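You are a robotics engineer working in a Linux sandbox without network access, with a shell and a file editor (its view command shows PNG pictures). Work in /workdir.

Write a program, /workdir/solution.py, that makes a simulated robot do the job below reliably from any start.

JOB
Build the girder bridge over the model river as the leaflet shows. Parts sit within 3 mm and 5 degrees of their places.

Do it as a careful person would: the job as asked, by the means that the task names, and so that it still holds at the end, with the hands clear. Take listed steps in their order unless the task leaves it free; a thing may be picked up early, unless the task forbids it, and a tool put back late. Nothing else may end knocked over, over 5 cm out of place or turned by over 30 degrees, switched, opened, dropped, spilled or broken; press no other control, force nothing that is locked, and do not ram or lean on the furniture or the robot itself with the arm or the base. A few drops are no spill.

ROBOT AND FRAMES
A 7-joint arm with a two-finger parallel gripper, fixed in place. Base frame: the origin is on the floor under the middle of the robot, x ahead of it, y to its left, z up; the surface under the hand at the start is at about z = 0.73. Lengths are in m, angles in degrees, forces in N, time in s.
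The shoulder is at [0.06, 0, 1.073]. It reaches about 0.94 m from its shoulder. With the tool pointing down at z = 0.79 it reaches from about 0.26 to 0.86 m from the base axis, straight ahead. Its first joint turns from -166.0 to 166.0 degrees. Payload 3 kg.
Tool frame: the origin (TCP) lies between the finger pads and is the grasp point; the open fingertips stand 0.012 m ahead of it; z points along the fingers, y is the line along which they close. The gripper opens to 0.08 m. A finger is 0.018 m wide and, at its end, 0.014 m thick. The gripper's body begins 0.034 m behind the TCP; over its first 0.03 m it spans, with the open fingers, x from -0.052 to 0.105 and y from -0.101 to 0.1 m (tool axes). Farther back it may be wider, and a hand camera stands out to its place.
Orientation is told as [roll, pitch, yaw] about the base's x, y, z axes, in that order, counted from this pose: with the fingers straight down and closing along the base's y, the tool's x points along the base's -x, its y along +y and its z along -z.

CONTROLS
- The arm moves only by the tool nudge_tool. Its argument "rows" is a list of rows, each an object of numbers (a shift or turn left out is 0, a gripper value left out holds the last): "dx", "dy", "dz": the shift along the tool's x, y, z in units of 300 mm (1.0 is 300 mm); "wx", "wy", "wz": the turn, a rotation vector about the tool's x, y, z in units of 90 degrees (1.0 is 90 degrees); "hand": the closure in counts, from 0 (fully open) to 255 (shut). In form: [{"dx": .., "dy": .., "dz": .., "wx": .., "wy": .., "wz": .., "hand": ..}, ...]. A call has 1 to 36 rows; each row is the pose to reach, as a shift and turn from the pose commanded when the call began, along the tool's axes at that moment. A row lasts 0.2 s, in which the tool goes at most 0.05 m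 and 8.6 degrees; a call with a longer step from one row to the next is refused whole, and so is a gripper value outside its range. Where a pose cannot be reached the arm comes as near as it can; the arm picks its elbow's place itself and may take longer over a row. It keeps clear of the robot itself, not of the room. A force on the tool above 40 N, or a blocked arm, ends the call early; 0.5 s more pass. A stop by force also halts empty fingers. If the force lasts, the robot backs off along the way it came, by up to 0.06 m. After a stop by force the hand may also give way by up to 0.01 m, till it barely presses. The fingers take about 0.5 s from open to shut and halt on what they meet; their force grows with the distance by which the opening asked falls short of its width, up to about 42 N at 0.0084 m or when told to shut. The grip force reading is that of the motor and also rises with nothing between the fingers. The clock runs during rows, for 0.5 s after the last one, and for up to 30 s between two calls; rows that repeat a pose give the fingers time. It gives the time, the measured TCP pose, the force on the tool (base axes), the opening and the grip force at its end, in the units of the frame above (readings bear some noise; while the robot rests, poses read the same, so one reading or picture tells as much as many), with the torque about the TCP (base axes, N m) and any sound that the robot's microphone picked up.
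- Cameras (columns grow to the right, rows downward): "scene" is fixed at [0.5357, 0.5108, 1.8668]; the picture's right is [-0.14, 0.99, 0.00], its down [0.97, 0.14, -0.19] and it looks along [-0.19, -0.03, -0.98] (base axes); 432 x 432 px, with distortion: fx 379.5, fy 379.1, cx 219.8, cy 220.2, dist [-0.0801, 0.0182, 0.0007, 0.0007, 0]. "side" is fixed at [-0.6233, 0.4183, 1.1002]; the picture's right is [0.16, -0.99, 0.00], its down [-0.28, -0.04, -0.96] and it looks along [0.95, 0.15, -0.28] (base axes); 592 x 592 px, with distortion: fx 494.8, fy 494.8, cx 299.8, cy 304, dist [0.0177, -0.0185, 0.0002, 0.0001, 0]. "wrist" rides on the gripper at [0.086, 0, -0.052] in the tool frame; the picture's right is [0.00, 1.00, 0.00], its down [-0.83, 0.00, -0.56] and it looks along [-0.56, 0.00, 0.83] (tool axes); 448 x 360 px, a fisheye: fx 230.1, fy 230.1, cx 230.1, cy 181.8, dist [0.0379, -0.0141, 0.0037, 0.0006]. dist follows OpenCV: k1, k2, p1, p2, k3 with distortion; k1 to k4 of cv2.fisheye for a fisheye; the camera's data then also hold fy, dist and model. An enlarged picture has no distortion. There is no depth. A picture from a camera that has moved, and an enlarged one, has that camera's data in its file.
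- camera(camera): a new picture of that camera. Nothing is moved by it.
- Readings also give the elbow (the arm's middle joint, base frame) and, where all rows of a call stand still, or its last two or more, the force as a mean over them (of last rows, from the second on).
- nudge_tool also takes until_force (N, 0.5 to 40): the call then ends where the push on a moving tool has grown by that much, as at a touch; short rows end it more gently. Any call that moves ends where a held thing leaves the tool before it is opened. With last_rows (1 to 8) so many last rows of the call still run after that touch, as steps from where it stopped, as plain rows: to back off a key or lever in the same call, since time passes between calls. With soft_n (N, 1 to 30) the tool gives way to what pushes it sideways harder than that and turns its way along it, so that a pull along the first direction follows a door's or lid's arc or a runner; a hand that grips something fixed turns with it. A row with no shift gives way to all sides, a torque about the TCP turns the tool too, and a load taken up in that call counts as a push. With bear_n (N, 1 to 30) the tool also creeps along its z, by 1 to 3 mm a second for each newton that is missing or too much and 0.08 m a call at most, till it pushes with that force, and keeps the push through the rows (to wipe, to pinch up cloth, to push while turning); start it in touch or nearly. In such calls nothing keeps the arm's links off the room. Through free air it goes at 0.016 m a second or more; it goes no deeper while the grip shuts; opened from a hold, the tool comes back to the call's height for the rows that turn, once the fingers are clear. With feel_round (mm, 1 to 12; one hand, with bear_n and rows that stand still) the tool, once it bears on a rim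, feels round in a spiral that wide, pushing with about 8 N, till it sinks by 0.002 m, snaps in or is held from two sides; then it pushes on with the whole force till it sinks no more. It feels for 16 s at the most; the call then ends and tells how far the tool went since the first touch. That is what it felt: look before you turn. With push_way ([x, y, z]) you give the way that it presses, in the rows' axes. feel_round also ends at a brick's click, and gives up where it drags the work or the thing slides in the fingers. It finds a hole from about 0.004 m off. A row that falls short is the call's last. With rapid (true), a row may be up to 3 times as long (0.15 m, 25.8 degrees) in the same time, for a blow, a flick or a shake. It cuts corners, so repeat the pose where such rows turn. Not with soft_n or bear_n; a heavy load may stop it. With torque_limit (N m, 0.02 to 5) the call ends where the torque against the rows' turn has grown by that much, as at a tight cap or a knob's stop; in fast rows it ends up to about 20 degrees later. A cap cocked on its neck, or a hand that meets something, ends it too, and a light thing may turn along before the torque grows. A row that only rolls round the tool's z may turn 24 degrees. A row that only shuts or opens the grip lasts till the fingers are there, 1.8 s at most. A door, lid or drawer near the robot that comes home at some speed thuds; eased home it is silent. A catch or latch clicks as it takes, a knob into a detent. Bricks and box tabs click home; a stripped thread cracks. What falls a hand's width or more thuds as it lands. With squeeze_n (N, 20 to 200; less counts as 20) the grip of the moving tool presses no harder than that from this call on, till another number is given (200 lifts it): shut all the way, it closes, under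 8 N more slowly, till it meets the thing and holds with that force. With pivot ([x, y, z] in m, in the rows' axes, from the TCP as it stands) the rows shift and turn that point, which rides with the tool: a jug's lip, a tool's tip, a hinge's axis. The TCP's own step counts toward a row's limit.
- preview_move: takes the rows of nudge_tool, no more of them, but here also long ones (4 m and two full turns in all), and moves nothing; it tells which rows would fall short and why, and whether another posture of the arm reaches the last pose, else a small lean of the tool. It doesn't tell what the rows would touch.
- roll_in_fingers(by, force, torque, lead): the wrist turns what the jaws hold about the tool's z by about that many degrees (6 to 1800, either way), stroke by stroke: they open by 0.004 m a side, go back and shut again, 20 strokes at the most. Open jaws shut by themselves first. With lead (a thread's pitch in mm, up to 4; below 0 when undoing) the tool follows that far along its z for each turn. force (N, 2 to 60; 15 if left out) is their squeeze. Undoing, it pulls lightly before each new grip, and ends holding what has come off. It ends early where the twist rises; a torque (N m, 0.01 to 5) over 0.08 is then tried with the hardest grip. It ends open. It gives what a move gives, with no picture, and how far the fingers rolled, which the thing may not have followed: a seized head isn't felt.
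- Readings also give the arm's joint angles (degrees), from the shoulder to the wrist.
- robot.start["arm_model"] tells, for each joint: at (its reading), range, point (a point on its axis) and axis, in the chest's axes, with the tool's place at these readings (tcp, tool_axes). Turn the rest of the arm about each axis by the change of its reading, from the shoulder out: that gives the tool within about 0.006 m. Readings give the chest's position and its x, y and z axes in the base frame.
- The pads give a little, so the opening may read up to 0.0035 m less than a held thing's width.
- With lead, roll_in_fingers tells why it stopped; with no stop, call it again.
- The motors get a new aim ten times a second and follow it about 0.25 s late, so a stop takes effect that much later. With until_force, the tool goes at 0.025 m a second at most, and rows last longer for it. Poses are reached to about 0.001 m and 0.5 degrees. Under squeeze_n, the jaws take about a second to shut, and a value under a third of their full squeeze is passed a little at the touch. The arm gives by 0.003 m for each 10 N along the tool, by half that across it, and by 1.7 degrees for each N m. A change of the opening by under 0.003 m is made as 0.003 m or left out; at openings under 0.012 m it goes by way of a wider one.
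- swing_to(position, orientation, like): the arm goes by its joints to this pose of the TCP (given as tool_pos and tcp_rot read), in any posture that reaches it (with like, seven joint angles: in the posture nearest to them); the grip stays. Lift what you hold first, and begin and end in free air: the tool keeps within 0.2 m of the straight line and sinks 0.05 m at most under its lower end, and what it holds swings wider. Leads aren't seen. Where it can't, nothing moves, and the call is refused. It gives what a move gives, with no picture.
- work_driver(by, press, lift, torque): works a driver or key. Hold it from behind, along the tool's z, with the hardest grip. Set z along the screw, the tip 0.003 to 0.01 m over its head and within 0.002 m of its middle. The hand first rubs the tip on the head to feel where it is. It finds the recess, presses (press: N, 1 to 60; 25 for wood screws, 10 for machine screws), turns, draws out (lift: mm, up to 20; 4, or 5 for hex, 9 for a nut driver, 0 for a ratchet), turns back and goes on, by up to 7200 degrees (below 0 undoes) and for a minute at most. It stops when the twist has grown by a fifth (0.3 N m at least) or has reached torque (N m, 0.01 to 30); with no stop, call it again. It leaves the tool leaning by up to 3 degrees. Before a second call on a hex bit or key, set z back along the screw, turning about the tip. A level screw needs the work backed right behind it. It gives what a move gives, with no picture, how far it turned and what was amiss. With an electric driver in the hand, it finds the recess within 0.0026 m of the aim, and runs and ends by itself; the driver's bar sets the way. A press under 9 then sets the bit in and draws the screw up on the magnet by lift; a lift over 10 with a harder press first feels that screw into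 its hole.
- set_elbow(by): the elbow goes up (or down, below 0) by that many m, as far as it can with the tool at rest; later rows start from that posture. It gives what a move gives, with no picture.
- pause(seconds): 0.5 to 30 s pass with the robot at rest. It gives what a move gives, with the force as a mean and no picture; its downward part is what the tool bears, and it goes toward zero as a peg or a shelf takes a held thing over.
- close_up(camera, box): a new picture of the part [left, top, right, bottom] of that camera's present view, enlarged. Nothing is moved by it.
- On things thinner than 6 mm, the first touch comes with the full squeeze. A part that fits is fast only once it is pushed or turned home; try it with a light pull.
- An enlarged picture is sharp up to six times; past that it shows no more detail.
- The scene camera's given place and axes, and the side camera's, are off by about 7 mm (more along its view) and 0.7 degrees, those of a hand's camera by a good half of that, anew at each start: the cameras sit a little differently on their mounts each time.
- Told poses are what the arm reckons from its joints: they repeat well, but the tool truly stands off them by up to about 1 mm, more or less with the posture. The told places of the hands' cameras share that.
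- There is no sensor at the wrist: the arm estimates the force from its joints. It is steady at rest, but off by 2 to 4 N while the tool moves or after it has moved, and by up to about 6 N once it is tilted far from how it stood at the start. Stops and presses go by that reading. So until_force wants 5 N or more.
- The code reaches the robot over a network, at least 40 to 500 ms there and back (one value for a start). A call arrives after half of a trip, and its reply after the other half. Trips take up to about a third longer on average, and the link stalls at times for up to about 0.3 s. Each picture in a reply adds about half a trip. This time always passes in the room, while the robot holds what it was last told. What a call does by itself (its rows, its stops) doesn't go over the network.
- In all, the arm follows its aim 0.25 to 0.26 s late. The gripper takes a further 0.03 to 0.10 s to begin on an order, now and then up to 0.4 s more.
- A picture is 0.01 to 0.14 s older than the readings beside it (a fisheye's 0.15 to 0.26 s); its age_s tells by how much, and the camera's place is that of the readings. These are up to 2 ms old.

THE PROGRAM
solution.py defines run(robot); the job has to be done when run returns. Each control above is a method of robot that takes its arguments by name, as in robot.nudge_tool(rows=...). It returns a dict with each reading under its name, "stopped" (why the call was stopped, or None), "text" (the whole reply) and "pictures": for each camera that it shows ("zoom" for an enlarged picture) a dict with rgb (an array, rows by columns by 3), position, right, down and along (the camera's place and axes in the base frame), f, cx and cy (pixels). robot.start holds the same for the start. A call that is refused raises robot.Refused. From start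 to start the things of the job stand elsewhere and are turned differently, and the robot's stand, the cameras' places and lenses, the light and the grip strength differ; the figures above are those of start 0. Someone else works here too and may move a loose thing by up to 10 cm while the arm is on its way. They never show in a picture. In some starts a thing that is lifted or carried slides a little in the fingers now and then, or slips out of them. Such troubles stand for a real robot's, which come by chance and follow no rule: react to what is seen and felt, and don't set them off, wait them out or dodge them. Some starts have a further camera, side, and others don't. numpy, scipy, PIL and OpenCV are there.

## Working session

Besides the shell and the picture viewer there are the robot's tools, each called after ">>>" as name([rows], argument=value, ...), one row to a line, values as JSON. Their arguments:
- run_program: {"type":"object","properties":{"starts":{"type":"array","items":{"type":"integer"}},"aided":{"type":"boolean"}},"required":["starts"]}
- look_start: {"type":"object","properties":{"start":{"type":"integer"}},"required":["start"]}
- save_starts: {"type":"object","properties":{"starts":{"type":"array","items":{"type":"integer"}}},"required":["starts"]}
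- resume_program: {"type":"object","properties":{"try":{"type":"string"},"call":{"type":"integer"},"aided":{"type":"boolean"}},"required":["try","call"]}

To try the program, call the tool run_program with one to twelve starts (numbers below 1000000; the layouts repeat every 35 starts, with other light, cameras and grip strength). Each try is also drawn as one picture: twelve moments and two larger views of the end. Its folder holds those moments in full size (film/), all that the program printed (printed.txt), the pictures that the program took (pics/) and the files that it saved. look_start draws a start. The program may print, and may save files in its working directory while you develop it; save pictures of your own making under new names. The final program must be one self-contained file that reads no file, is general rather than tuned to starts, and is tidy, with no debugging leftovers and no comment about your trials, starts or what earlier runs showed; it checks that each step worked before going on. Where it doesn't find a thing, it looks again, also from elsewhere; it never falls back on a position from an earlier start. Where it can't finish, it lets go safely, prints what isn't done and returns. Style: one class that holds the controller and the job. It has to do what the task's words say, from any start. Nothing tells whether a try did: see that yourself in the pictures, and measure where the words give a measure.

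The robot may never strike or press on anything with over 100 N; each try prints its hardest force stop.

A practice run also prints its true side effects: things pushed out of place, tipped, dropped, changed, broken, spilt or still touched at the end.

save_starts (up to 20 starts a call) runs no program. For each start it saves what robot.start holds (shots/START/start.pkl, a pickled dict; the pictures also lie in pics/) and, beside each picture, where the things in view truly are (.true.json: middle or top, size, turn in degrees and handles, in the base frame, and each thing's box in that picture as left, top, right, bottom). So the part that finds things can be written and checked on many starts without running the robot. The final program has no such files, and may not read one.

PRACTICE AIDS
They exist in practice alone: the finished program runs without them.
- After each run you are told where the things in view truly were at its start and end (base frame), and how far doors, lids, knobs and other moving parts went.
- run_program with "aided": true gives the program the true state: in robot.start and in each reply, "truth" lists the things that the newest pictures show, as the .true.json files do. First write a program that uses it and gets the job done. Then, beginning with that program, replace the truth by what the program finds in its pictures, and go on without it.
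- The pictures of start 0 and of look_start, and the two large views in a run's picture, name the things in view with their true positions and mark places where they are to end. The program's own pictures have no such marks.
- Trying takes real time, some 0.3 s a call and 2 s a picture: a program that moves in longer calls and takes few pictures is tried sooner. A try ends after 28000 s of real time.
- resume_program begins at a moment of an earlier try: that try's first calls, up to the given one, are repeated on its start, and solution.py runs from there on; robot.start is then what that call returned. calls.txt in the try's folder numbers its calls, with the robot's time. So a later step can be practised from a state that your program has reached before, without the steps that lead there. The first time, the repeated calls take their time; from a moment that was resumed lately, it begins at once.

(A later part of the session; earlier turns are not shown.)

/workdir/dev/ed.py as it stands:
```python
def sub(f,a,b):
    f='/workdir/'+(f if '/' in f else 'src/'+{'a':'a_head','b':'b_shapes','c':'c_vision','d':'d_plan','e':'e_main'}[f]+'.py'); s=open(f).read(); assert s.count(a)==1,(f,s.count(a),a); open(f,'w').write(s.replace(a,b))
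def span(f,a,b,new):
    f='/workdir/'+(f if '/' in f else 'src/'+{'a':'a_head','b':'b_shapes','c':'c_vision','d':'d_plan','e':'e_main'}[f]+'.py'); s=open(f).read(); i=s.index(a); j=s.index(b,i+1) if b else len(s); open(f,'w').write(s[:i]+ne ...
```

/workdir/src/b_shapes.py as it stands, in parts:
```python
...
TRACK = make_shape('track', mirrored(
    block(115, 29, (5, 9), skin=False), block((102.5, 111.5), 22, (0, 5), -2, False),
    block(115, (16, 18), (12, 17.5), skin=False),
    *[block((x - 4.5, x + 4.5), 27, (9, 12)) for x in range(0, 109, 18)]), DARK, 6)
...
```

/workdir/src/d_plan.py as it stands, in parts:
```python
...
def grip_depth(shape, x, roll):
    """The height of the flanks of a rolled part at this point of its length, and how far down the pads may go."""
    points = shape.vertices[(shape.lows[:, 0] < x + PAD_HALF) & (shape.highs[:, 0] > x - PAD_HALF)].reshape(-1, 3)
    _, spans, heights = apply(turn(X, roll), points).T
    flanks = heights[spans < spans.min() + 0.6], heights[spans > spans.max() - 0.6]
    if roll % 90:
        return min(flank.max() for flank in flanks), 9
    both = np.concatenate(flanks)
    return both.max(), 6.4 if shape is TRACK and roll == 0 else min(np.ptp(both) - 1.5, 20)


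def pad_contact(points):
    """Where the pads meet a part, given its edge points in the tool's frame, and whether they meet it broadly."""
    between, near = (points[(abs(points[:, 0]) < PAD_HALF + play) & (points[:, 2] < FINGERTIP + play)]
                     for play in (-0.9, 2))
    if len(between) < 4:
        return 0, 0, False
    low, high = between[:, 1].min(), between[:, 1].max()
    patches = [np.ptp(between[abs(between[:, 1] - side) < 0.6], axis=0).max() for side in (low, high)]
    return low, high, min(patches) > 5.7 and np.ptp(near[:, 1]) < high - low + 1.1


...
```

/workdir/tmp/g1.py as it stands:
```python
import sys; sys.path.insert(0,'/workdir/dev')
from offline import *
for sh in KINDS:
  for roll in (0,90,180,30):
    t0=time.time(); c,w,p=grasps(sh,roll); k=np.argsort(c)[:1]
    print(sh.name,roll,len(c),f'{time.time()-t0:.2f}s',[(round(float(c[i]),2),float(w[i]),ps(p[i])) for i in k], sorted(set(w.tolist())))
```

```bash
cd /workdir; cat src/c_vision.py; cat dev/drops.py; cat dev/footer.py; cat dev/mk.sh
```

```text
# ---------------------------------------------------------------- seeing

OPPONENT = np.array([[0.33, 0.34, 0.33], [1.2, -1.2, 0], [0.5, 0.5, -1.0]], np.float32)


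def camera_of(picture):
    axes = Rotation.from_matrix(np.array([picture[k] for k in ('right', 'down', 'along')]).T).as_matrix()
    return frame(np.multiply(picture['position'], 1000), axes)


def make_view(picture, mount=np.eye(4)):
    """A pinhole picture with its camera (corrected by 'mount'), its colour slopes and its tints."""
    told = camera_of(picture)
    rgb = picture['rgb'].astype(np.float32)
    fine, soft = (cv2.GaussianBlur(rgb, (0, 0), sigma) for sigma in (0.7, 2.0))
    red, green, blue = np.log(fine + 8).transpose(2, 0, 1)
    tints = np.dstack([red - green, blue - green, green])
    wood = tints[(red - green > 0.05) & (red - green < 0.5) & (blue - green < -0.22)]
    tints -= np.median(wood, axis=0) if len(wood) > 2000 else (0.18, -0.36, 4.8)
    return Record(told=told, camera=told @ mount, f=picture['f'], centre=np.array([picture['cx'], picture['cy']]),
                  size=len(rgb), light=soft + 14, tints=tints, hand=[], maps={},
                  du=cv2.Sobel(fine, -1, 1, 0) / 8, dv=cv2.Sobel(fine, -1, 0, 1) / 8)


def project(view, points):
    """Pixels and depths of points given in the base frame."""
    local = (points - view.camera[:3, 3]) @ view.camera[:3, :3]
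    depth = np.maximum(local[..., 2], 1.0)
    return local[..., :2] / depth[..., None] * view.f + view.centre, depth


def sample(image, pixels):
    grid = pixels.reshape(len(pixels), -1, 2).astype(np.float32)
    values = cv2.remap(image, grid, None, cv2.INTER_LINEAR, borderMode=cv2.BORDER_CONSTANT)
    return values.reshape(pixels.shape[:-1] + image.shape[2:])


def hidden(points, eye, things):
    """Which points lie behind one of the things, (shape, pose) pairs, as seen from the eye."""
    covered = np.zeros(len(points), bool)
    for shape, pose in things:
        local, source = apply(inv(pose), points), apply(inv(pose), eye)
        rays = unit(local - source)
        to_middle = shape.middle - source
        aside = np.linalg.norm(np.cross(rays, to_middle), axis=1)
        near = np.flatnonzero(~covered & (aside < np.linalg.norm(shape.high - shape.middle)))
        normals, bounds = shape.planes[..., :3].reshape(-1, 3), shape.planes[..., 3].ravel() - 0.08
        rate = normals @ (source - local[near]).T + 1e-9
        reach = ((bounds[:, None] - normals @ local[near].T) / rate).reshape(len(shape.planes), 10, -1)
        entering = rate.reshape(reach.shape) < 0
        enter, leave = np.where(entering, reach, 0).max(1), np.where(entering, 1, reach).min(1)
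        covered[near] = (enter < leave).any(0)
    return covered


def in_sight(view, points, things):
    pixels, depth = project(view, points)
    seen = (depth > 20) & (pixels > 3).all(1) & (pixels < view.size - 4).all(1)
    seen[seen] = ~hidden(points[seen], view.camera[:3, 3], things + view.hand)
    return seen


def likeness(tints, tint):
    """1 where the colour lies in the tint's range, fading to 0 outside it."""
    low, high = np.array(tint, np.float32).T
    outside = np.maximum(np.maximum(low - tints, tints - high), 0)
    return np.exp(-(outside ** 2).sum(-1) / 0.05 ** 2)


def evidence(contrast):
    return contrast ** 2 / (contrast ** 2 + 0.05 ** 2)


def find_edges(view, pixels, normals, spread):
    """Looks along the normals for edges; gives the likely offset to one, and the belief in it."""
    pitch = 0.5 if spread < 3 else 1.0
    count = int((2.5 * spread + 1) / pitch) + 1
    offsets = np.arange(-count, count + 1) * pitch
    lines = pixels[:, None] + offsets[:, None] * normals[:, None]
    du, dv, light = (sample(image, lines) for image in (view.du, view.dv, view.light))
    nu, nv = normals.T[..., None, None].astype(np.float32)
    across, along = du * nu + dv * nv, dv * nu - du * nv
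    height = np.linalg.norm(across @ OPPONENT.T, axis=2)
    before, here, after = height[:, :-2], height[:, 1:-1], height[:, 2:]
    peak = (here > before) & (here >= after)
    place = offsets[1:-1] + peak * pitch * 0.5 * (before - after) / np.minimum(before + after - 2 * here, -1e-6)
    contrast = [np.linalg.norm(slope / (light + 1) @ OPPONENT.T, axis=2)[:, 1:-1] for slope in (across, along)]
    weight = peak * evidence(np.maximum(contrast[0] - contrast[1], 0)) * np.exp(-0.5 * (place / spread) ** 2)
    total = weight.sum(1)
    return (weight ** 2 * place).sum(1) / ((weight ** 2).sum(1) + 1e-9), np.minimum(total, weight.max(1))


def visible_edges(view, shape, pose, others):
    points, ways = apply(pose, shape.points), shape.ways @ pose[:3, :3].T
    sideways = np.linalg.norm(np.cross(ways, unit(points - view.camera[:3, 3])), axis=1) > 0.2
    return np.flatnonzero(sideways & in_sight(view, points, [(shape, pose), *others]))


def edge_equations(view, points, ways, about, spread):
    """Pixel offsets of edge points, their weights, and how they change with a step of the
    thing (along the axes of the pose 'about') and with a step of the camera."""
    pixels, depth = project(view, points)
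    normals = unit((project(view, points + 0.1 * ways)[0] - pixels) @ [[0, 1], [-1, 0]])
    width = np.clip(spread * view.f / np.median(depth), 1.0, 14.0)
    offsets, belief = find_edges(view, pixels, normals, width)
    lean = -((pixels - view.centre) * normals).sum(1, keepdims=True)
    slope = np.hstack([view.f * normals, lean]) / depth[:, None] @ view.camera[:3, :3].T
    rates = []
    for pose in (about, view.camera):
        twist = np.radians(np.cross(points - pose[:3, 3], slope))
        rates.append(np.hstack([slope @ pose[:3, :3], twist @ pose[:3, :3]]))
    return offsets, belief, width, np.hstack([rates[0], -rates[1]])


def fit(shape, pose, views, doubt, spread=3.0, axes=None, others=(), mount_doubt=None):
    """Moves a shape until its edges lie on those of the pictures.

    'pose' is where it is expected and 'doubt' by how much that may be off (three shifts and
    three turns along 'axes', the base's if left out). 'spread' is how far to look for the
    edges. With 'mount_doubt', the camera's place on the hand is corrected in the same fit.
    The result's match tells how well its edges show on average, and its support how much
    more they show in sum than edges would by chance.
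    """
    about = frame(apply(pose, shape.middle)) if axes is None else axes
    mount = inv(views[0].told) @ views[0].camera
    stiffness = np.r_[doubt, mount_doubt if mount_doubt else [1e-6] * 6] ** -2.0
    state = np.zeros(12)
    spreads = np.r_[np.geomspace(spread, 0.3, max(2, int(2.5 * np.log2(spread / 0.3)))), 0.3, 0.3]
    for turn_number, spread in enumerate(spreads):
        moved = about @ pose_of(state[:6])
        now = moved @ inv(about) @ pose
        if turn_number in (0, len(spreads) // 2):
            chosen = [visible_edges(view, shape, now, others) for view in views]
        matrix, vector, beliefs = np.diag(stiffness), -stiffness * state, [np.zeros(0)]
        for view, index in zip(views, chosen):
            if mount_doubt:
                view.camera = view.told @ mount @ pose_of(state[6:])
            if len(index):
                offsets, belief, width, rates = edge_equations(
                    view, apply(now, shape.points[index]), shape.ways[index] @ now[:3, :3].T,
                    frame(moved[:3, 3], about[:3, :3]), spread)
                weights = belief * min(1, 80 / len(index)) / (0.25 + 0.15 * width ** 2)
                matrix += rates.T * weights @ rates
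                vector += rates.T @ (weights * offsets)
                beliefs.append(belief)
        state += np.linalg.solve(matrix, vector)
    beliefs = np.concatenate(beliefs)
    return Record(shape=shape, pose=about @ pose_of(state[:6]) @ inv(about) @ pose, count=len(beliefs),
                  match=beliefs.sum() / (len(beliefs) + 1), support=(beliefs - 0.25).sum() / len(shape.points),
                  mount=mount @ pose_of(state[6:]))


def top_and_ring(shape, pose):
    """Points on the coloured faces that look up, and points in a ring just around them."""
    top = shape.skin[shape.normals @ pose[2, :3] > 0.4]
    up = (abs(pose[2, :3]) / (shape.high - shape.low)).argmax()
    shares = np.array([s for s in product(np.linspace(-1, 1, 5), repeat=3) if s[up] == 0 and max(np.abs(s)) == 1])
    ring = shape.middle + shares * (shape.high - shape.middle + 6)
    ring[:, up] = top[:, up].mean() if len(top) else 0
    return apply(pose, top), apply(pose, ring)


def colour_match(view, shape, pose, others=()):
    """How well the shape's tint shows on it and not around it, where no other thing accounts for it."""
    eye, alike, means = view.camera[:3, 3], [thing for thing in others if thing[0].tint is shape.tint], []
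    for points in top_and_ring(shape, pose):
        points = points[in_sight(view, points, [(shape, pose), *others])]
        weights = 1 - 0.8 * hidden(3 * points - 2 * eye, eye, alike)
        tints = sample(view.tints, project(view, points)[0]) if len(points) else np.zeros((0, 3))
        means.append(weights @ likeness(tints, shape.tint) / max(len(points), 1))
    return means[0] - 0.6 * means[1]


def best_fit(shape, starts, views, doubt, spreads=(2,), axes=None, others=()):
    """The best of the fits from several starts, of which the first is the expected pose.

    Its score tells how well its edges and its colour show; its merit, by which rival fits
    are ranked, also counts how many edges it accounts for.
    """
    results = [fit(shape, start, views, doubt, spread, axes, others) for start, spread in product(starts, spreads)]
    for result in results:
        result.colour = np.mean([colour_match(view, shape, result.pose, others) for view in views])
        result.score = result.match * result.colour
        result.merit = result.support / len(views) * (0.3 + max(result.colour, 0))
    return max(results, key=lambda result: result.merit * (1 - 0.008 * sum(gap(result.pose, starts[0]))))


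def fit_held(shape, hold, tool, views):
    """The best fit of a part that was last seen at 'hold' in the tool's frame, and may have slid between the pads."""
    # Only the edges that run from pad to pad show such a slide well, so they count several times.
    crosswise = abs(shape.ways @ hold[1, :3]) > 0.9
    shape = with_edges(shape, np.repeat(np.arange(len(crosswise)), np.where(crosswise, 4, 1)))

    def tries(pose, *slides):
        return [fit(shape, tool @ shift(x, 0, z) @ turn(Y, pitch) @ pose, views, (1.5, 0.5, 1.5, 0.4, 1, 0.4), 1.2, tool)
                for x, z, pitch in product(*slides)]

    def worth(result):
        slide = sum(gap(tool, result.pose @ inv(hold)))
        return (result.match - 0.25) * min(result.count / (results[0].count + 1) + 0.2, 1) * (1 - 0.008 * slide)

    results = tries(hold, (0, 4, -4), (0, 4), (0, 3, -3, 6, -6))
    if max(results, key=worth).match < 0.47:
        results += tries(hold, (0, 5, -5, 10, -10), (0, 4, 8), (0, 5, -5, 9, -9, 13, -13))
    results += tries(inv(tool) @ max(results, key=worth).pose, (0, 1.7, -1.7), (0, 1.5, -1.5), (0.5, -0.5))
    return max(results, key=worth)


def resting(shape, roll, pitch, height):
    """The pose of a shape that is rolled and pitched, with its lowest point at a height over the origin."""
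    tipped = turn(Y, pitch) @ turn(X, roll)
    return shift(*-apply(tipped, shape.middle)[:2], height - apply(tipped, shape.vertices)[..., 2].min()) @ tipped


def plan_maps(view, grid, level):
    """The picture laid out on a level grid: edge evidence in eight directions, and the tints."""
    key = (level, grid.shape, *grid[0, 0], *grid[1, 1])
    if key not in view.maps:
        fine = cv2.resize(grid, None, fx=2, fy=2)
        pixels = project(view, np.dstack([fine, np.full(fine.shape[:2], level)]))[0].astype(np.float32)
        du, dv = (sample(slope / view.light @ OPPONENT.T, pixels) for slope in (view.du, view.dv))
        uu, uv, vv = ((a * b).sum(2) for a, b in ((du, du), (du, dv), (dv, dv)))
        east, north = (np.gradient(pixels, axis=k) for k in (1, 0))
        edges = []
        for angle in np.arange(8, dtype=np.float32) * np.pi / 8:
            u, v = unit(np.cos(angle) * east + np.sin(angle) * north).transpose(2, 0, 1)
            along = u * u * uu + 2 * u * v * uv + v * v * vv
            contrast = np.maximum(np.sqrt(abs(uu + vv - along)) - np.sqrt(abs(along)), 0)
            edges.append(cv2.GaussianBlur(cv2.dilate(evidence(contrast), None), (0, 0), 1.0)[::2, ::2])
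        view.maps[key] = (255 * np.array(edges)).astype(np.uint8), sample(view.tints, pixels[::2, ::2]).astype(np.float16)
    return view.maps[key]


def sweep(views, shape, rest, centre, reach, cell, count):
    """Tries a resting shape at every place and heading around a centre; gives the likeliest, with their votes."""
    points, ways = apply(rest, shape.points), shape.ways @ rest[:3, :3].T
    seen = ~hidden(points, np.array([0, 0, TABLE + 500]), [(shape, rest)]) & (abs(ways[:, 2]) < 0.6)
    choose = np.random.default_rng(0).permutation
    index = choose(np.flatnonzero(seen))[:80]
    top, ring = top_and_ring(shape, rest)
    top = choose(top)[:24]
    points, angles = np.vstack([points[index], top, ring]), heading(ways[index].T)
    weights = np.r_[[1 / len(index)] * len(index), [0.8 / max(len(top), 1)] * len(top), [-0.4 / len(ring)] * len(ring)]
    levels = np.round(points[:, 2] / (4 * cell)) * 4 * cell
    radius = np.linalg.norm(points[:, :2], axis=1).max()
    margin, size = 50 * int(np.ceil(radius / cell / 50 + 0.02)), 2 * int(reach / cell) + 1
    line = (np.arange(size + 2 * margin) - size // 2 - margin) * float(cell)
    grid = np.stack(np.meshgrid(centre[0] + line, centre[1] + line), axis=2)
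    layers = {}
    for level in set(levels):
        edges, tints = zip(*[plan_maps(view, grid, level) for view in views])
        colours = [likeness(tint.astype(np.float32), shape.tint) for tint in tints]
        layers[level] = [*np.mean(edges, axis=0, dtype=np.float32) / 255, np.mean(colours, axis=0)]
    best, best_yaw = np.zeros((2, size, size), np.float32)
    for yaw in np.arange(0, 180 if abs(rest[2, 2]) > 0.999 and not shape.middle[1] else 360, 115 * cell / radius):
        cells = np.round(apply(turn(Z, yaw), points)[:, :2] / cell).astype(int) + margin
        kinds = np.r_[np.round((angles + yaw) / 22.5).astype(int) % 8, [8] * (len(top) + len(ring))]
        total = np.zeros((size, size), np.float32)
        for (i, j), level, kind, weight in zip(cells, levels, kinds, weights):
            cv2.scaleAdd(layers[level][kind][j:j + size, i:i + size], weight, total, total)
        best_yaw[total > best] = yaw
        np.maximum(best, total, out=best)
    found = []
    for _ in range(count):
        j, i = np.unravel_index(best.argmax(), best.shape)
        found.append((best[j, i], shift(*grid[j + margin, i + margin]) @ turn(Z, best_yaw[j, i]) @ rest))
        cv2.circle(best, (int(i), int(j)), 6, 0, -1)
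    return found


def detect(views, shape, rests, centre, reach, cell=2.5, count=4, doubt=(10, 10, 6, 8, 8, 10), others=()):
    """Fits of the shape in pictures, the best first."""
    guesses = [guess for rest in rests for guess in sweep(views, shape, rest, centre, reach, cell, count)]
    poses = []
    for vote, pose in sorted(guesses, key=lambda guess: -guess[0]):
        rivals = sum(np.linalg.norm(apply(pose, shape.middle) - apply(other, shape.middle)) < 25 for other in poses)
        if vote > 0.6 and rivals < 4 and len(poses) < 4 * count:
            poses.append(pose)
    results = [best_fit(shape, [pose], views, doubt, (0.6 * cell, 1.6 * cell), others=others) for pose in poses]
    return sorted(results, key=lambda result: -result.merit)


def find_wall(view, board, side):
    """Where a wall meets the table beside a board (side: +1 or -1 along its x), or None."""
    best, wall = 0.6, None
    distances, along = np.arange(130, 600, 2.0), np.arange(-250, 151, 20.0)
    points = np.stack(np.broadcast_arrays(along[None] * -side, distances[:, None], 0.0), axis=2).reshape(-1, 3)
    for angle in range(-20, 21):
        axes = board @ turn(Z, angle - 90 * side)
        spots = apply(axes, points)
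        seen = in_sight(view, spots, []).reshape(len(distances), -1)
        tints = sample(view.tints, project(view, spots)[0][None])[0]
        grey = ((tints[:, 0] < -0.06) & (tints[:, 1] > 0.12)).reshape(seen.shape) & seen
        for k in range(5, len(distances) - 40):
            beyond = grey[k:k + 40].sum() / (seen[k:k + 40].sum() + 30)
            step = (grey[k:k + 4].sum() - grey[k - 4:k].sum()) / (seen[k:k + 4].sum() + 5)
            if beyond > 0.8 and step > best:
                best, wall = step, axes @ shift(0, distances[k] - 1, 0)
    return wall



# ======== practice: deliberate drops ========
_rng = np.random.default_rng(int(1e4 * abs(_tm.time() % 10)))
_DROPPED = set(); _P = 0.45
_go = BridgeBuilder.go
def _drop_go(b, poses, opening=None):
    names = [_sys._getframe(k).f_code.co_name for k in range(1, 5)]
    n = len(b.built)
    if b.held and 'travel' in names and 'build_in' in names and n not in _DROPPED:
        _DROPPED.add(n)
        if _rng.random() < _P * (1.6 if b.held.shape.name in HOLDERS else 1):
            k = int(_rng.integers(1, len(poses) + 1)); name = b.held.shape.name
            pre = poses[:max(k - 6, 0)]
            if pre: b.follow(pre)
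            seq = poses[len(pre):k + 2]; rows = rows_of(b.tool, seq); rows[max(len(rows) - 3, 0)]['hand'] = 255 * (1 - (b.opening + 10) / 80)
            b.held = None; b.note(b.robot.nudge_tool(rows=rows)); b.focus = b.tool
            _say('** DROP', name, k, len(poses)); raise RuntimeError(f'drop {name}')
    return _go(b, poses, opening)
BridgeBuilder.go = _drop_go


# ======== development logging ========
import pickle as _pk, time as _tm, sys as _sys, traceback as _tb
np.set_printoptions(suppress=True, linewidth=200, formatter={'float': lambda v: f'{v:.1f}'.replace('-0.0', '0.0').removesuffix('.0')})
_LOG = open('log.txt', 'w', buffering=1); _PICS = []; _FITS = []; _T0 = _tm.time()
def _say(*a): print(f'[{_tm.time()-_T0:5.0f}]', *a, file=_LOG)
_mv = make_view
def make_view(picture, *a):
    v = _mv(picture, *a); v.id = len(_PICS) - 1; return v
def _ps(p):
    e = Rotation.from_matrix(p[:3, :3]).as_euler('xyz', degrees=True); return f'{p[:3,3].round(1)}{e.round(1)}'
class _Proxy:
    def __init__(s, r): s._r = r; s.start = r.start; s.Refused = r.Refused; s.n = 0; s.b = None
    def __getattr__(s, name):
        f = getattr(s._r, name)
        def call(**kw):
            r = f(**kw); s.n += 1
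            if name == 'close_up':
                b = s.b
                _PICS.append(dict(pic=dict(r['pictures']['zoom'], rgb=cv2.imencode('.png', r['pictures']['zoom']['rgb'])[1]), call=s.n, truth=r.get('truth'), tool=camera_of(r['pictures']['zoom']) @ inv(b.camera_on_hand), width=b.opening, mount=b.mount.copy(), where=_sys._getframe(2).f_code.co_name, t=_tm.time()-_T0))
                _say(f'  #{s.n} pic {len(_PICS)-1} creep', step_of(inv(b.tool) @ _PICS[-1]['tool']) if kw['camera'] == 'wrist' else '')
            elif name == 'preview_move':
                if r.get('would fall short'): _say(f'  #{s.n} preview', r['text'][:300].replace('\n', ' '))
            else:
                M = frame(np.multiply(r['tool_pos'], 1000), Rotation.from_euler('xyz', r['tcp_rot'], degrees=True).as_matrix() @ TOOL_DOWN)
                if 'rows' not in kw: s.C = M
                else: s.C = s.C @ pose_of(np.array([kw['rows'][-1].get(k, 0) for k in ('dx', 'dy', 'dz', 'wx', 'wy', 'wz')]) * ([300] * 3 + [90] * 3))
                e = step_of(inv(s.C) @ M)
                if r['stopped']: s.C = M
                _say(f"  #{s.n} {name[:5]} {len(kw.get('rows', []))} {[k[:5] for k in kw if k != 'rows']} t={r['t']}", M[:3, 3].round(1), r['tcp_rot'], 'e', e.round(1), 'F', np.round(r['wrist_force']), 'w', round(r['width'] * 1000, 1), 'q', np.round(r['joint angles'][1:]), (r['stopped'] or '')[:70])
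            return r
        return call
def _state(b):
    return dict(base=None if b.base is None else b.base.copy(), boards=[p.copy() for p in b.boards], loose=[(p.shape.name, p.pose.copy()) for p in b.loose], built=[(s.shape.name, s.place) for s in b.built],
                held=b.held and (b.held.shape.name, b.held.pose.copy()), tool=b.tool.copy(), mount=b.mount.copy(), room=[(getattr(s, 'name', 'wall'), p) for s, p in b.room_things[1:]])
_fit = fit
def fit(shape, pose, views, *a, **k):
    r = _fit(shape, pose, views, *a, **k)
    _FITS.append((views[-1].id, shape.name, r.pose, r.match, r.count, r.support, pose)); return r
_BEST = [None]; _bf = best_fit; _fh = fit_held
def fit_held(shape, hold, tool, views):
    r = _fh(shape, hold, tool, views); _BEST[0] = (0, shape.name, r.pose, r.match, r.count, r.support, tool @ hold); return r
def best_fit(shape, starts, *a, **k):
    r = _bf(shape, starts, *a, **k); _BEST[0] = (0, shape.name, r.pose, r.match, r.count, r.merit, starts[0]); return r
def _wrap(name):
    f = getattr(BridgeBuilder, name)
    def g(b, *a, **k):
        before = [(p.shape.name, p.pose) for p in b.loose]; n = len(_FITS); held = b.held and b.held.pose.copy(); base = None if b.base is None else b.base.copy()
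        if name in ('search', 'set_down', 'recover', 'rescan', 'untangle'): _say('==', name, len(b.built))
        if name == 'advance': _say('== complete', b.pending[0].shape.name, len(b.built))
        try:
            r = f(b, *a, **k)
        except Exception as e:
            if not getattr(e, 'seen', 0): e.seen = 1; _say('!!', name, e, [round(float(x[3]), 2) for x in _FITS[n:]][:8])
            raise
        finally:
            if _PICS and name in ('locate', 'check_base', 'check_hold', 'misfit', 'survey_board', 'calibrate', 'take_stock'): _PICS[-1]['state'] = _state(b)
        F = _FITS[n:]
        if name == 'advance': _FITS.clear()
        pass; best = _BEST[0] if F else None
        if name == 'check_hold': _say('  hold', step_of(b.held.pose @ inv(held)), f'm={best[3]:.2f}/{best[5]:.2f} n={best[4]}')
        if name == 'check_base': _say('  base', step_of(inv(base) @ b.base), f'm={max(x[3] for x in F):.2f}')
        if name in ('locate', 'misfit') and best: _say(' ', name, best[1], np.round(r, 2), step_of(inv(best[6]) @ best[2]), _ps(best[2]), f'm={best[3]:.2f}/{best[5]:.2f} n={best[4]}')
        if name == 'plan_for' and r: _say('  plan', f'{r.cost:.2f}', 'grasp', _ps(r.grasp), 'open', r.opening, 'direct' if r.step else 'clear' if r.rough else 'berth')
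        if name == 'calibrate': _say('  mount', step_of(b.mount), _ps(b.base), f'm={F[-1][3]:.2f}')
        if name in ('survey', 'rescan'):
            for p in b.loose:
                if name == 'survey' or not any(n == p.shape.name and gap(q, p.pose)[0] < 4 for n, q in before): _say('  loose', p.shape.name, _ps(p.pose), round(getattr(p, 'score', 0), 2))
            if name == 'rescan':
                for t in _PICS[-1]['truth'] or []:
                    key = t['name'].split()[-1]
                    if key in ('pier', 'cap', 'girder', 'beam', 'railing', 'deck') and not any(np.linalg.norm(apply(q, s.middle) - np.multiply(t['centre'], 1000)) < 5 for s, q in b.things()): _say('  ?? UNKNOWN', key, t['centre'], t['yaw'], t['tilt'])
            for s, p in (b.room_things[1:] + [(BOARD, p) for p in b.boards]) * (name == 'survey'): _say('  fixed', getattr(s, 'name', 'wall'), _ps(p))
        return r
    setattr(BridgeBuilder, name, g)
for _n in ('untangle', 'advance', 'search', 'rescan', 'set_down', 'recover', 'check_hold', 'check_base', 'locate', 'misfit', 'plan_for', 'calibrate', 'survey', 'survey_board', 'take_stock', 'approach', 'pick', 'build_in', 'go'): _wrap(_n)
def run(robot):
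    p = _Proxy(robot); b = p.b = BridgeBuilder(p); p.C = b.tool.copy()
    try:
        _DEV(b) if '_DEV' in globals() else b.run()
    except Exception:
        _say(_tb.format_exc()); print(_tb.format_exc()[-600:])
    finally:
        _pk.dump((_PICS, []), open('log.pkl', 'wb')); _say('end')
#!/bin/bash
# mk.sh [final|extra-file]
cd /workdir
if [ "$1" = final ]; then cat src/*.py > solution.py; else cat src/*.py dev/footer.py $1 > solution.py; fi
python -m py_compile solution.py && wc -l solution.py
```

```bash
cd /workdir; cat > tmp/e4.py <<'EOF'
import sys; sys.path.insert(0,'/workdir/dev')
from ed import *
sub('d', "6.4 if shape is TRACK and roll == 0 else", "6.4 if shape is TRACK and roll % 180 == 0 else")
sub('d', "min(patches) > 5.7", "min(patches) > 8")
EOF
python tmp/e4.py; dev/mk.sh; python tmp/g1.py
```

```text
1536 solution.py
pier 0 3800 0.06s [(0.0, 32.2, '[ 0.   0.  37.6][180.   0. 180.]')] [32.2]
pier 90 3800 0.06s [(0.8, 45.1, '[28.   8.1 23. ][-90.   0. 180.]')] [45.1, 52.3, 53.7]
pier 180 3800 0.06s [(0.0, 32.2, '[ 0.  -0.   8.5][ -0.   0. 180.]')] [32.2]
pier 30 570 0.03s [(0.0, 50.4, '[ 0.  -4.2 15.7][-150.    0.  180.]')] [48.3, 49.7, 50.4]
cap 0 2790 0.04s [(0.0, 38.0, '[ 0.   0.  13.5][180.   0.   0.]')] [38.0]
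cap 90 3800 0.06s [(0.0, 10.0, '[ 0. 11.  5.][-90.   0. 180.]')] [10.0, 14.8, 15.7, 17.0]
cap 180 2550 0.04s [(0.0, 38.0, '[ 0.   0.  -3.5][ -0.   0. 180.]')] [38.0]
cap 30 570 0.04s [(0.0, 37.9, '[ 0.  -1.1  3.1][150.   0.   0.]')] [37.9]
girder 0 11400 0.19s [(0.0, 6.0, '[ 0.  0. 30.][180.   0.   0.]')] [6.0]
girder 90 2850 0.05s [(0.0, 32.0, '[ 0.  10.5 22. ][90.  0.  0.]')] [24.0, 29.5, 30.6, 32.0, 33.9, 35.3, 35.6, 36.3, 37.0]
girder 180 11400 0.19s [(0.0, 6.0, '[ 0. -0. 14.][0. 0. 0.]')] [6.0]
girder 30 1710 0.11s [(0.0, 20.5, '[ 0.  -4.4 13.7][-150.    0.  180.]')] [19.7, 20.3, 20.5, 20.8, 20.9, 21.5, 22.2, 22.4, 22.5]
cross beam 0 5320 0.08s [(0.0, 12.0, '[ 0.   0.  13.5][180.   0.   0.]')] [12.0]
cross beam 90 4780 0.08s [(0.0, 14.0, '[0.  7.5 7. ][90.  0.  0.]')] [12.9, 13.2, 13.7, 14.0, 15.0, 17.9, 18.7, 19.2, 20.0]
cross beam 180 5320 0.08s [(0.0, 12.0, '[ 0.  -0.   0.5][0. 0. 0.]')] [12.0]
cross beam 30 798 0.05s [(0.0, 17.4, '[ 0.  -0.   6.9][150.   0.   0.]')] [17.4, 18.2, 18.4, 19.3, 19.7, 20.0, 20.4]
track 0 5700 0.10s [(0.0, 58.0, '[ 0.   0.  14.6][180.   0. 180.]')] [48.0, 54.0, 58.0]
track 90 11400 0.19s [(0.0, 12.5, '[ 0.  21.  11.2][-90.   0. 180.]')] [7.0, 12.5, 17.0, 17.5]
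track 180 3620 0.08s [(0.0, 58.0, '[ 0.   0.  -0.6][0. 0. 0.]')] [58.0]
track 30 1710 0.12s [(0.0, 52.2, '[ 0.  -3.1  1.7][-150.    0.  180.]')] [49.4, 52.0, 52.2]
railing 0 9880 0.18s [(1.2, 5.0, '[42.  0. 30.][180.   0.   0.]')] [5.0]
railing 90 2470 0.04s [(0.0, 28.0, '[ 0.  10.5 24. ][-90.   0. 180.]')] [28.0]
railing 180 9880 0.17s [(0.0, 6.0, '[ 0. -0. 18.][0. 0. 0.]')] [6.0]
railing 30 1482 0.10s [(0.0, 18.8, '[ 0.  -3.6 17.3][150.   0.   0.]')] [18.8]
```

```bash
cd /workdir; cat dev/offline.py; diff src_v3/d_plan.py src/d_plan.py
```

```text
import sys; sys.path.insert(0,'/workdir/dev')
from vis import *; from truth import truth
G=load(); globals().update({k:v for k,v in G.items() if not k.startswith('__')})
NAMES={'stone pier':(PIER,90),'pier cap':(CAP,90),'cross beam':(BEAM,90),'plate girder':(GIRDER,0),'bridge railing':(RAILING,0),'track deck':(TRACK,0),'river base':(BASE,0)}
def true_pose(t):
    """approximate: tilt direction unknown"""
    sh,dy=NAMES[t['name']]; c=np.array(t['centre'])*1000
    up=Y if t['tilt']>60 else Z
    p=shift(*c[:2])@turn(Z,t['yaw']+dy)@resting(sh,90*up[1],0,0)
    p[2,3]+=c[2]-apply(p,sh.middle)[2]
    return sh,p
class Fake:
    Refused=ValueError
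    def __init__(s,i): s.start=pickle.load(open(f'/workdir/shots/{i}/start.pkl','rb'))
def world(i):
    b=BridgeBuilder(Fake(i)); T=truth(i); b.reachable=lambda tools:True
    for t in T:
        if t['name']=='river base': b.base=levelled(true_pose(t)[1])
        elif t['name'] in NAMES:
            sh,p=true_pose(t); b.loose.append(Record(shape=sh,pose=p,tilt=t['tilt'],score=.7))
            if sh is GIRDER: b.boards.append(board_under(p))
        elif 'leaflet' in t['name']:
            b.room_things.append((LEAFLET,shift(*np.array(t['centre'])*1000)@turn(Z,t['yaw'])@shift(0,-96.5,-133)@LEAFLET_LEAN))
    r=min(b.boards,key=lambda p:heading(p[:3,3]-SHOULDER))
    s=np.sign(r[:3,0]@(r[:3,3]-b.base[:3,3]))
    b.room_things.append((WALL,r@turn(Z,-90*s)@shift(0,270,0)))
    return b
def ps(p):
    return f'{p[:3,3].round(1)}{Rotation.from_matrix(p[:3,:3]).as_euler("xyz",degrees=True).round(0)}'
SH={s.name:s for s in (BASE,PIER,CAP,GIRDER,BEAM,TRACK,RAILING,BOARD,LEAFLET)}; SH['wall']=WALL
def logs(run): return pickle.load(open(f'/workdir/runs/{run}/log.pkl','rb'))
def restore(st):
    b=BridgeBuilder(Fake(0)); b.reachable=lambda t:True; b.base=st['base']; b.boards=st['boards']; b.tool=st['tool']; b.mount=st['mount']
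    b.loose=[Record(shape=SH[n],pose=p,score=.5) for n,p in st['loose']]; b.built=[s for s in STEPS if any(n==s.shape.name and np.allclose(p,s.place) for n,p in st['built'])]
    b.pending=[s for s in STEPS if not any(s is t for t in b.built)]
    b.room_things+=[(SH[n],p) for n,p in st['room']]
    if st['held']: b.held=Record(shape=SH[st['held'][0]],pose=st['held'][1])
    return b
def view_of(P):
    pic=P['pic'] if P['pic']['rgb'].ndim==3 else dict(P['pic'],rgb=cv2.imdecode(P['pic']['rgb'],1))
    v=make_view(pic,P['mount']); v.hand=[(make_hand(P['width'],False),P['tool'])] if P['call']>1 else []; return v
def show(run,ids,out='/workdir/tmp/a.png',cols=3,scale=1,fits=False,bare=False):
    ims=[]
    for r,i in ([(run,i) for i in ids] if run else ids):
        P,F=logs(r); v=view_of(P[i]); st=next((P[k]['state'] for k in list(range(i,len(P)))+list(range(i,0,-1)) if 'state' in P[k])); b=restore(st)
        T=[t for t in b.things() if t[0] is not BOARD]+(b.load(P[i]['tool']) if b.held else [])
        if fits: T=[(SH[f[1]],f[2],f'{f[3]:.2f}',(0,0,255)) for f in F if f[0]==i and f[1] in SH]
        im=draw(G,v,[] if bare else T,scale,others=[] if fits else T); cv2.putText(im,f'{r} {i} {P[i]["where"]}',(3,12),0,.4,(0,255,255)); ims.append(im)
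    tile(ims,cols,out)
if __name__=='__main__':
  for i in map(int,sys.argv[1:]) if sys.argv[1:] else range(35):
    b=world(i); out=[]; t0=time.time()
    for step in STEPS:
        for n in range(4):
            c=[p for p in b.loose if p.shape is step.shape]
            if not c: out.append('none'); b.built.append(step); break
            part=max(c,key=lambda part: part.pose[2, 2] - gap(part.pose, b.base @ step.place)[0] / 2000)
            plan=b.plan_for(part,step)
            if not plan: out.append(f'FAIL:{step.shape.name}'); b.loose=[p for p in b.loose if p is not part]; b.built.append(step); break
            b.tool=plan.goal@plan.grasp
            pitch=np.degrees(np.arccos(-b.tool[2,2]))
            out.append(f'{step.shape.name[:2]}{"" if plan.step else "S"}:{plan.cost:.1f}'+(f'/p{pitch:.0f}' if pitch>1 else ''))
            if plan.step: b.loose=[p for p in b.loose if p is not part]; b.built.append(step); break
            part.pose=plan.goal
    print(i,' '.join(out),f'{time.time()-t0:.0f}s',flush=True)
5a6
> UPPER_ARM, FOREARM = 326.6, 392.8
66,68c67,70
<     """Splits a tool pose into its place, the wrist's twist and the tool's lean."""
<     upright = tool_at(np.r_[tool[:3, 3], twist_of(tool), 0, 0, 0])
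<     return np.r_[tool[:3, 3], twist_of(tool), TOOL_DOWN @ step_of(inv(upright) @ tool)[3:]]
---
>     """Splits a tool pose into its place, the wrist's twist and the tool's lean, as seen from the shoulder."""
>     bearing, twist = heading(tool[:3, 3] - SHOULDER), twist_of(tool)
>     lean = turn(Z, -bearing) @ tool @ frame(axes=TOOL_DOWN) @ turn(Z, twist)
>     return np.r_[tool[:3, 3], twist, step_of(lean)[3:]]
73,74c75,76
<     yaw = heading(values[:3] - SHOULDER) - values[3]
<     return frame(values[:3]) @ turn(Z, yaw) @ turn(values[4:]) @ frame(axes=TOOL_DOWN)
---
>     toward = frame(values[:3]) @ turn(Z, heading(values[:3] - SHOULDER))
>     return toward @ turn(values[4:]) @ turn(Z, -values[3]) @ frame(axes=TOOL_DOWN)
78c80
<     """A cost for nearing the limits of the arm; infinite beyond them."""
---
>     """A cost for nearing the limits of the arm, or for bending the wrist so far back that it may flip over."""
80,82c82,89
<     flange = tools[..., :3, 3] - 210 * way - SHOULDER
<     stretch = np.linalg.norm(flange - 88 * unit(np.cross(way, np.cross(Z, flange))), axis=-1)
<     radius = np.linalg.norm(flange[..., :2], axis=-1)
---
>     flange = tools[..., :3, 3] - 207 * way - SHOULDER
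>     side = unit(np.cross(Z, flange))
>     wrist = flange - 88 * unit(np.cross(way, side))
>     stretch, radius = np.linalg.norm(wrist, axis=-1), np.linalg.norm(flange[..., :2], axis=-1)
>     corner = np.arccos(np.minimum((stretch ** 2 + FOREARM ** 2 - UPPER_ARM ** 2) / (2 * stretch * FOREARM), 1))
>     slope = np.arctan2(way[..., 2], (way * np.cross(side, Z)).sum(-1))
>     sideways = np.arcsin(abs((way * side).sum(-1)))
>     bend = np.degrees(np.arcsin(wrist[..., 2] / stretch) - corner - slope - 0.4 * sideways) - 12
84,85c91,102
<     cost = np.maximum([(stretch - 685) / 12, (280 - radius) / 40, (twist - 110) / 25], 0).sum(0)
<     return np.where((stretch > 710) | (radius < 170) | (twist > 150) | (way[..., 2] > -0.45), np.inf, cost)
---
>     cost = np.maximum([(stretch - 685) / 12, (280 - radius) / 40, (twist - 110) / 25, -bend / 5], 0).sum(0)
>     beyond = (stretch > 710) | (radius < 170) | (twist > 150) | (bend < -25) | (way[..., 2] > -0.45)
>     return np.where(beyond, np.inf, cost)
> 
> 
> def tool_by_joints(model, joints):
>     """The tool's pose at these joint angles."""
>     pose = shift(z=SHOULDER[2])
>     for point, axis, angle in zip(model['point'], model['axis'], np.subtract(joints, model['at'])):
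>         pivot = frame(np.multiply(point, 1000))
>         pose = pose @ pivot @ turn(axis, angle) @ inv(pivot)
>     return pose @ frame(np.multiply(model['tcp'], 1000), Rotation.from_matrix(model['tool_axes']).as_matrix().T)
126a144,165
> def grip_depth(shape, x, roll):
>     """The height of the flanks of a rolled part at this point of its length, and how far down the pads may go."""
>     points = shape.vertices[(shape.lows[:, 0] < x + PAD_HALF) & (shape.highs[:, 0] > x - PAD_HALF)].reshape(-1, 3)
>     _, spans, heights = apply(turn(X, roll), points).T
>     flanks = heights[spans < spans.min() + 0.6], heights[spans > spans.max() - 0.6]
>     if roll % 90:
>         return min(flank.max() for flank in flanks), 9
>     both = np.concatenate(flanks)
>     return both.max(), 6.4 if shape is TRACK and roll % 180 == 0 else min(np.ptp(both) - 1.5, 20)
> 
> 
> def pad_contact(points):
>     """Where the pads meet a part, given its edge points in the tool's frame, and whether they meet it broadly."""
>     between, near = (points[(abs(points[:, 0]) < PAD_HALF + play) & (points[:, 2] < FINGERTIP + play)]
>                      for play in (-0.9, 2))
>     if len(between) < 4:
>         return 0, 0, False
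>     low, high = between[:, 1].min(), between[:, 1].max()
>     patches = [np.ptp(between[abs(between[:, 1] - side) < 0.6], axis=0).max() for side in (low, high)]
>     return low, high, min(patches) > 8 and np.ptp(near[:, 1]) < high - low + 1.1
> 
> 
133,135c172,173
<     leans = [(pitch, cant, turn(Y, pitch) @ turn(X, cant))
<              for pitch in (0, 10, -10, 20, -20, *range(30, 61, 5), *range(-60, -29, 5))
<              for cant in ((0,) if roll % 90 else (0, 5, -5, 10, -10))]
---
>     pitches = (0, 10, -10, 20, -20, *range(30, 61, 5), *range(-60, -29, 5))
>     cants = [(cant, turn(X, cant)) for cant in ((0,) if roll % 90 else (0, 5, -5, 10, -10))]
137,141d174
< 
<     def section(x, reach):
<         points = shape.vertices[(shape.lows[:, 0] < x + reach) & (shape.highs[:, 0] > x - reach)].reshape(-1, 3)
<         return points @ closing, points @ up
< 
145,155c178,180
<         spans, heights = section(offset * along[0], PAD_HALF)
<         low, high = spans.min(), spans.max()
<         sides = heights[spans < low + 0.6], heights[spans > high - 0.6]
<         if roll % 90:
<             top, depth = min(side.max() for side in sides), 9
<         else:
<             top, depth = np.concatenate(sides).max(), min(np.ptp(np.concatenate(sides)) - 1.5, 20)
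<         if shape is TRACK and roll == 0:
<             depth = 6.4
<         uneven = np.ptp(section(offset * along[0], 17)[0]) > high - low + 1
<         for (pitch, cant, lean), short in product(leans, np.arange(0, min(depth - 2.9, 8), 2.5)):
---
>         top, depth = grip_depth(shape, offset * along[0], roll)
>         for pitch, short in product(pitches, np.arange(0, min(depth - 2.9, 8), 2.5)):
>             lean = turn(Y, pitch)
157c182,183
<             place = offset * along + closing * (low + high) / 2 + up * (top - depth + short + drop)
---
>             pose = frame(offset * along + up * (top - depth + short + drop)) @ axes @ lean
>             low, high, sure = pad_contact(apply(inv(pose), shape.points))
159c185
<                     + abs(cant) / 4 + 4 * (uneven and abs(pitch) > 15))
---
>                     + 4 * (not sure))
161d186
<             pose = frame(place) @ axes @ lean
166,167c191,195
<             options.append((cost, round(high - low, 1), pose))
<     return [np.array(column) for column in zip(*[option for option in options if option[1] < 72])]
---
>             pose = pose @ shift(y=(low + high) / 2)
>             options += [(cost + abs(cant) / 4, round(high - low, 1), pose @ tilt) for cant, tilt in cants]
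>     return [np.array(column) for column in zip(*[option for option in options if 3 < option[1] < 72])]
> 
> 
```

```bash
cd /workdir; sed -i 's/@shift(0,270,0)/@shift(0,288,0)/' dev/offline.py; (python dev/offline.py 0 21 27 34 3 31 19 26 1 2 4 5 6 7 8 9 10 > tmp/o1.txt &) ; python dev/offline.py 11 12 13 14 15 16 17 18 20 22 23 24 25 28 29 30 32 33 > tmp/o2.txt; sleep 15; cat tmp/o1.txt tmp/o2.txt
```

```text
0 pi:0.3 piS:10.7/p50 pi:4.5/p60 ca:0.2 ca:0.2 gi:0.3 gi:3.5/p30 cr:0.4 cr:0.2 cr:0.3 cr:0.1 tr:1.4 ra:1.6 ra:2.0/p10 4s
21 pi:0.5 piS:15.4/p40 pi:4.1/p30 ca:1.0 ca:0.1 gi:0.2 gi:3.4/p30 cr:0.2 cr:0.1 cr:0.1 cr:0.2 tr:1.3 ra:1.3 ra:1.9/p10 4s
27 pi:0.2 piS:12.6 piS:8.9/p55 pi:2.3/p50 ca:0.2 ca:0.4 gi:0.2 gi:1.9/p20 cr:0.4 cr:0.2 cr:0.2 cr:0.1 tr:1.3 ra:1.5 ra:1.5 8s
34 pi:0.4 piS:17.7/p40 pi:3.1/p30 ca:0.2 ca:0.3 gi:1.8/p20 gi:1.5/p20 cr:0.2 cr:3.6 cr:0.1 cr:0.1 tr:2.6 ra:1.3 ra:1.6 3s
3 pi:0.3 pi:7.9/p22 ca:1.0 ca:0.2 gi:1.2/p10 gi:0.3 cr:0.1 cr:0.0 cr:0.3 crS:14.4 crS:9.6/p50 cr:2.5/p40 tr:1.3 ra:1.3 ra:1.5 14s
31 pi:0.2 pi:0.1 ca:0.3 ca:0.1 gi:0.2 gi:1.2/p20 cr:0.2 cr:0.3 cr:0.4 crS:16.7/p46 cr:3.1/p30 tr:1.3 ra:1.3 ra:1.3 6s
19 pi:0.2 pi:0.1 ca:0.1 ca:0.0 gi:0.2 gi:0.1 cr:0.1 cr:0.1 cr:0.1 cr:0.2 tr:6.0/p10 ra:1.5 ra:1.3 3s
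26 pi:0.1 pi:0.0 ca:3.8 ca:1.0 gi:0.3 gi:1.9/p20 cr:0.1 cr:0.2 cr:0.2 cr:0.2 tr:1.3 ra:1.5 ra:1.5 2s
1 pi:0.3 pi:0.0 ca:0.2 ca:0.2 gi:0.2 gi:0.4 cr:0.1 cr:0.3 cr:0.2 cr:0.4 tr:1.3 ra:1.5 ra:1.6 2s
2 pi:0.2 pi:0.1 ca:0.0 ca:5.0/p5 gi:0.9/p20 gi:3.6/p20 cr:0.2 cr:0.1 cr:0.1 cr:0.0 tr:1.2 ra:1.5 ra:1.5 2s
4 pi:0.3 pi:0.3 ca:0.3 ca:0.3 gi:0.4 gi:0.6/p10 cr:0.1 cr:0.3 cr:0.3 cr:0.3 tr:1.3 ra:1.5 ra:1.3 2s
5 pi:0.2 pi:0.1 ca:1.1 ca:0.1 gi:0.3 gi:0.7/p10 cr:0.1 cr:0.2 cr:0.2 cr:0.7 tr:1.3 ra:1.5 ra:1.5 2s
6 pi:0.3 pi:0.1 ca:0.2 ca:0.1 gi:0.2 gi:0.4 cr:0.1 cr:0.3 cr:0.2 cr:0.2 tr:1.4 ra:1.4 ra:1.6 2s
11 pi:0.3 pi:0.2 ca:0.2 ca:0.1 gi:0.2 gi:0.1 cr:0.5 cr:0.3 cr:0.2 cr:0.3 tr:1.3 ra:1.5 ra:1.3 2s
12 pi:0.3 pi:0.2 ca:1.2 ca:0.1 gi:0.2 gi:0.2 cr:0.3 cr:0.2 cr:0.1 cr:0.3 tr:1.3 ra:1.4 ra:1.5 2s
13 pi:0.2 pi:0.0 ca:0.1 ca:0.2 gi:0.2 gi:0.3 cr:0.1 cr:0.0 cr:0.3 cr:0.3 tr:1.3 ra:1.4 ra:1.5 2s
14 pi:0.4 pi:1.3/p20 ca:0.2 ca:0.2 gi:0.2 gi:3.4/p20 cr:13.2/p46 cr:0.3 cr:0.2 cr:0.2 tr:2.3/p10 ra:1.5 ra:1.7 9s
15 pi:0.3 pi:0.1 ca:0.1 ca:0.1 gi:1.9/p20 gi:0.2 cr:0.2 cr:0.1 cr:0.2 cr:0.2 tr:1.2 ra:1.5 ra:1.5 2s
16 pi:0.2 pi:0.3 ca:0.3 ca:0.1 gi:0.2 gi:0.3 cr:0.2 cr:0.1 cr:0.2 cr:0.3 tr:1.4 ra:1.4 ra:1.4 2s
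17 pi:0.2 pi:0.4 ca:0.1 ca:0.1 gi:2.8/p20 gi:0.1 cr:0.2 cr:0.6 cr:0.0 cr:0.1 tr:1.4 ra:1.3 ra:1.3 2s
18 pi:0.7/p10 pi:0.3 ca:0.2 ca:0.2 gi:1.2/p10 gi:0.3 cr:0.1 cr:0.2 cr:0.2 cr:0.1 tr:1.3 ra:1.4 ra:1.6 2s
20 pi:0.2 pi:0.7/p10 ca:0.1 ca:0.3 gi:0.3 gi:1.8/p20 cr:0.1 cr:0.2 cr:0.2 cr:0.3 tr:1.2 ra:1.3 ra:1.3 2s
22 pi:0.3 pi:0.2 ca:0.0 ca:0.5 gi:1.2/p10 gi:0.4 cr:1.4 cr:0.3 cr:0.2 cr:0.9/p10 tr:1.4 ra:1.4 ra:1.6 2s
23 pi:0.3 pi:0.2 ca:0.2 ca:0.1 gi:1.2/p20 gi:3.4/p20 cr:0.2 cr:0.2 cr:0.2 cr:0.6/p10 tr:1.3 ra:1.6 ra:1.5 2s
24 pi:0.2 pi:0.4 ca:2.0 ca:0.3 gi:3.2/p20 gi:1.9/p20 cr:0.2 cr:0.2 cr:0.2 cr:0.0 tr:1.3 ra:1.5 ra:1.4 2s
25 pi:0.2 pi:0.2 ca:0.2 ca:0.3 gi:0.3 gi:0.8/p10 cr:0.4 cr:0.1 cr:0.2 cr:0.4 tr:1.3 ra:1.5 ra:1.5 2s
28 pi:0.1 pi:0.0 ca:0.4 ca:0.2 gi:0.1 gi:0.2 cr:0.2 cr:0.2 cr:0.1 cr:0.2 tr:1.4 ra:1.5 ra:1.5 2s
29 pi:0.1 pi:0.1 ca:0.2 ca:0.1 gi:0.1 gi:0.1 cr:0.2 cr:0.1 cr:0.3 cr:0.2 tr:2.9 ra:1.3 ra:1.3 2s
30 pi:0.3 pi:0.1 ca:0.1 ca:0.2 gi:0.2 gi:0.2 cr:0.6/p10 cr:0.3 cr:0.0 cr:0.2 tr:1.3 ra:1.6 ra:1.4 2s
32 pi:0.2 pi:0.3 ca:0.3 ca:0.1 gi:0.2 gi:0.7/p10 cr:0.2 cr:0.3 cr:0.3 cr:0.1 tr:1.3 ra:1.5 ra:1.4 2s
33 pi:0.3 pi:0.0 ca:0.1 ca:0.2 gi:0.1 gi:0.4 cr:0.2 cr:0.1 cr:0.1 cr:0.2 tr:1.3 ra:1.5 ra:1.7 2s/workdir/dev/offline.py:61: RuntimeWarning: invalid value encountered in arccos
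  pitch=np.degrees(np.arccos(-b.tool[2,2]))
/workdir/dev/offline.py:61: RuntimeWarning: invalid value encountered in arccos
  pitch=np.degrees(np.arccos(-b.tool[2,2]))
```

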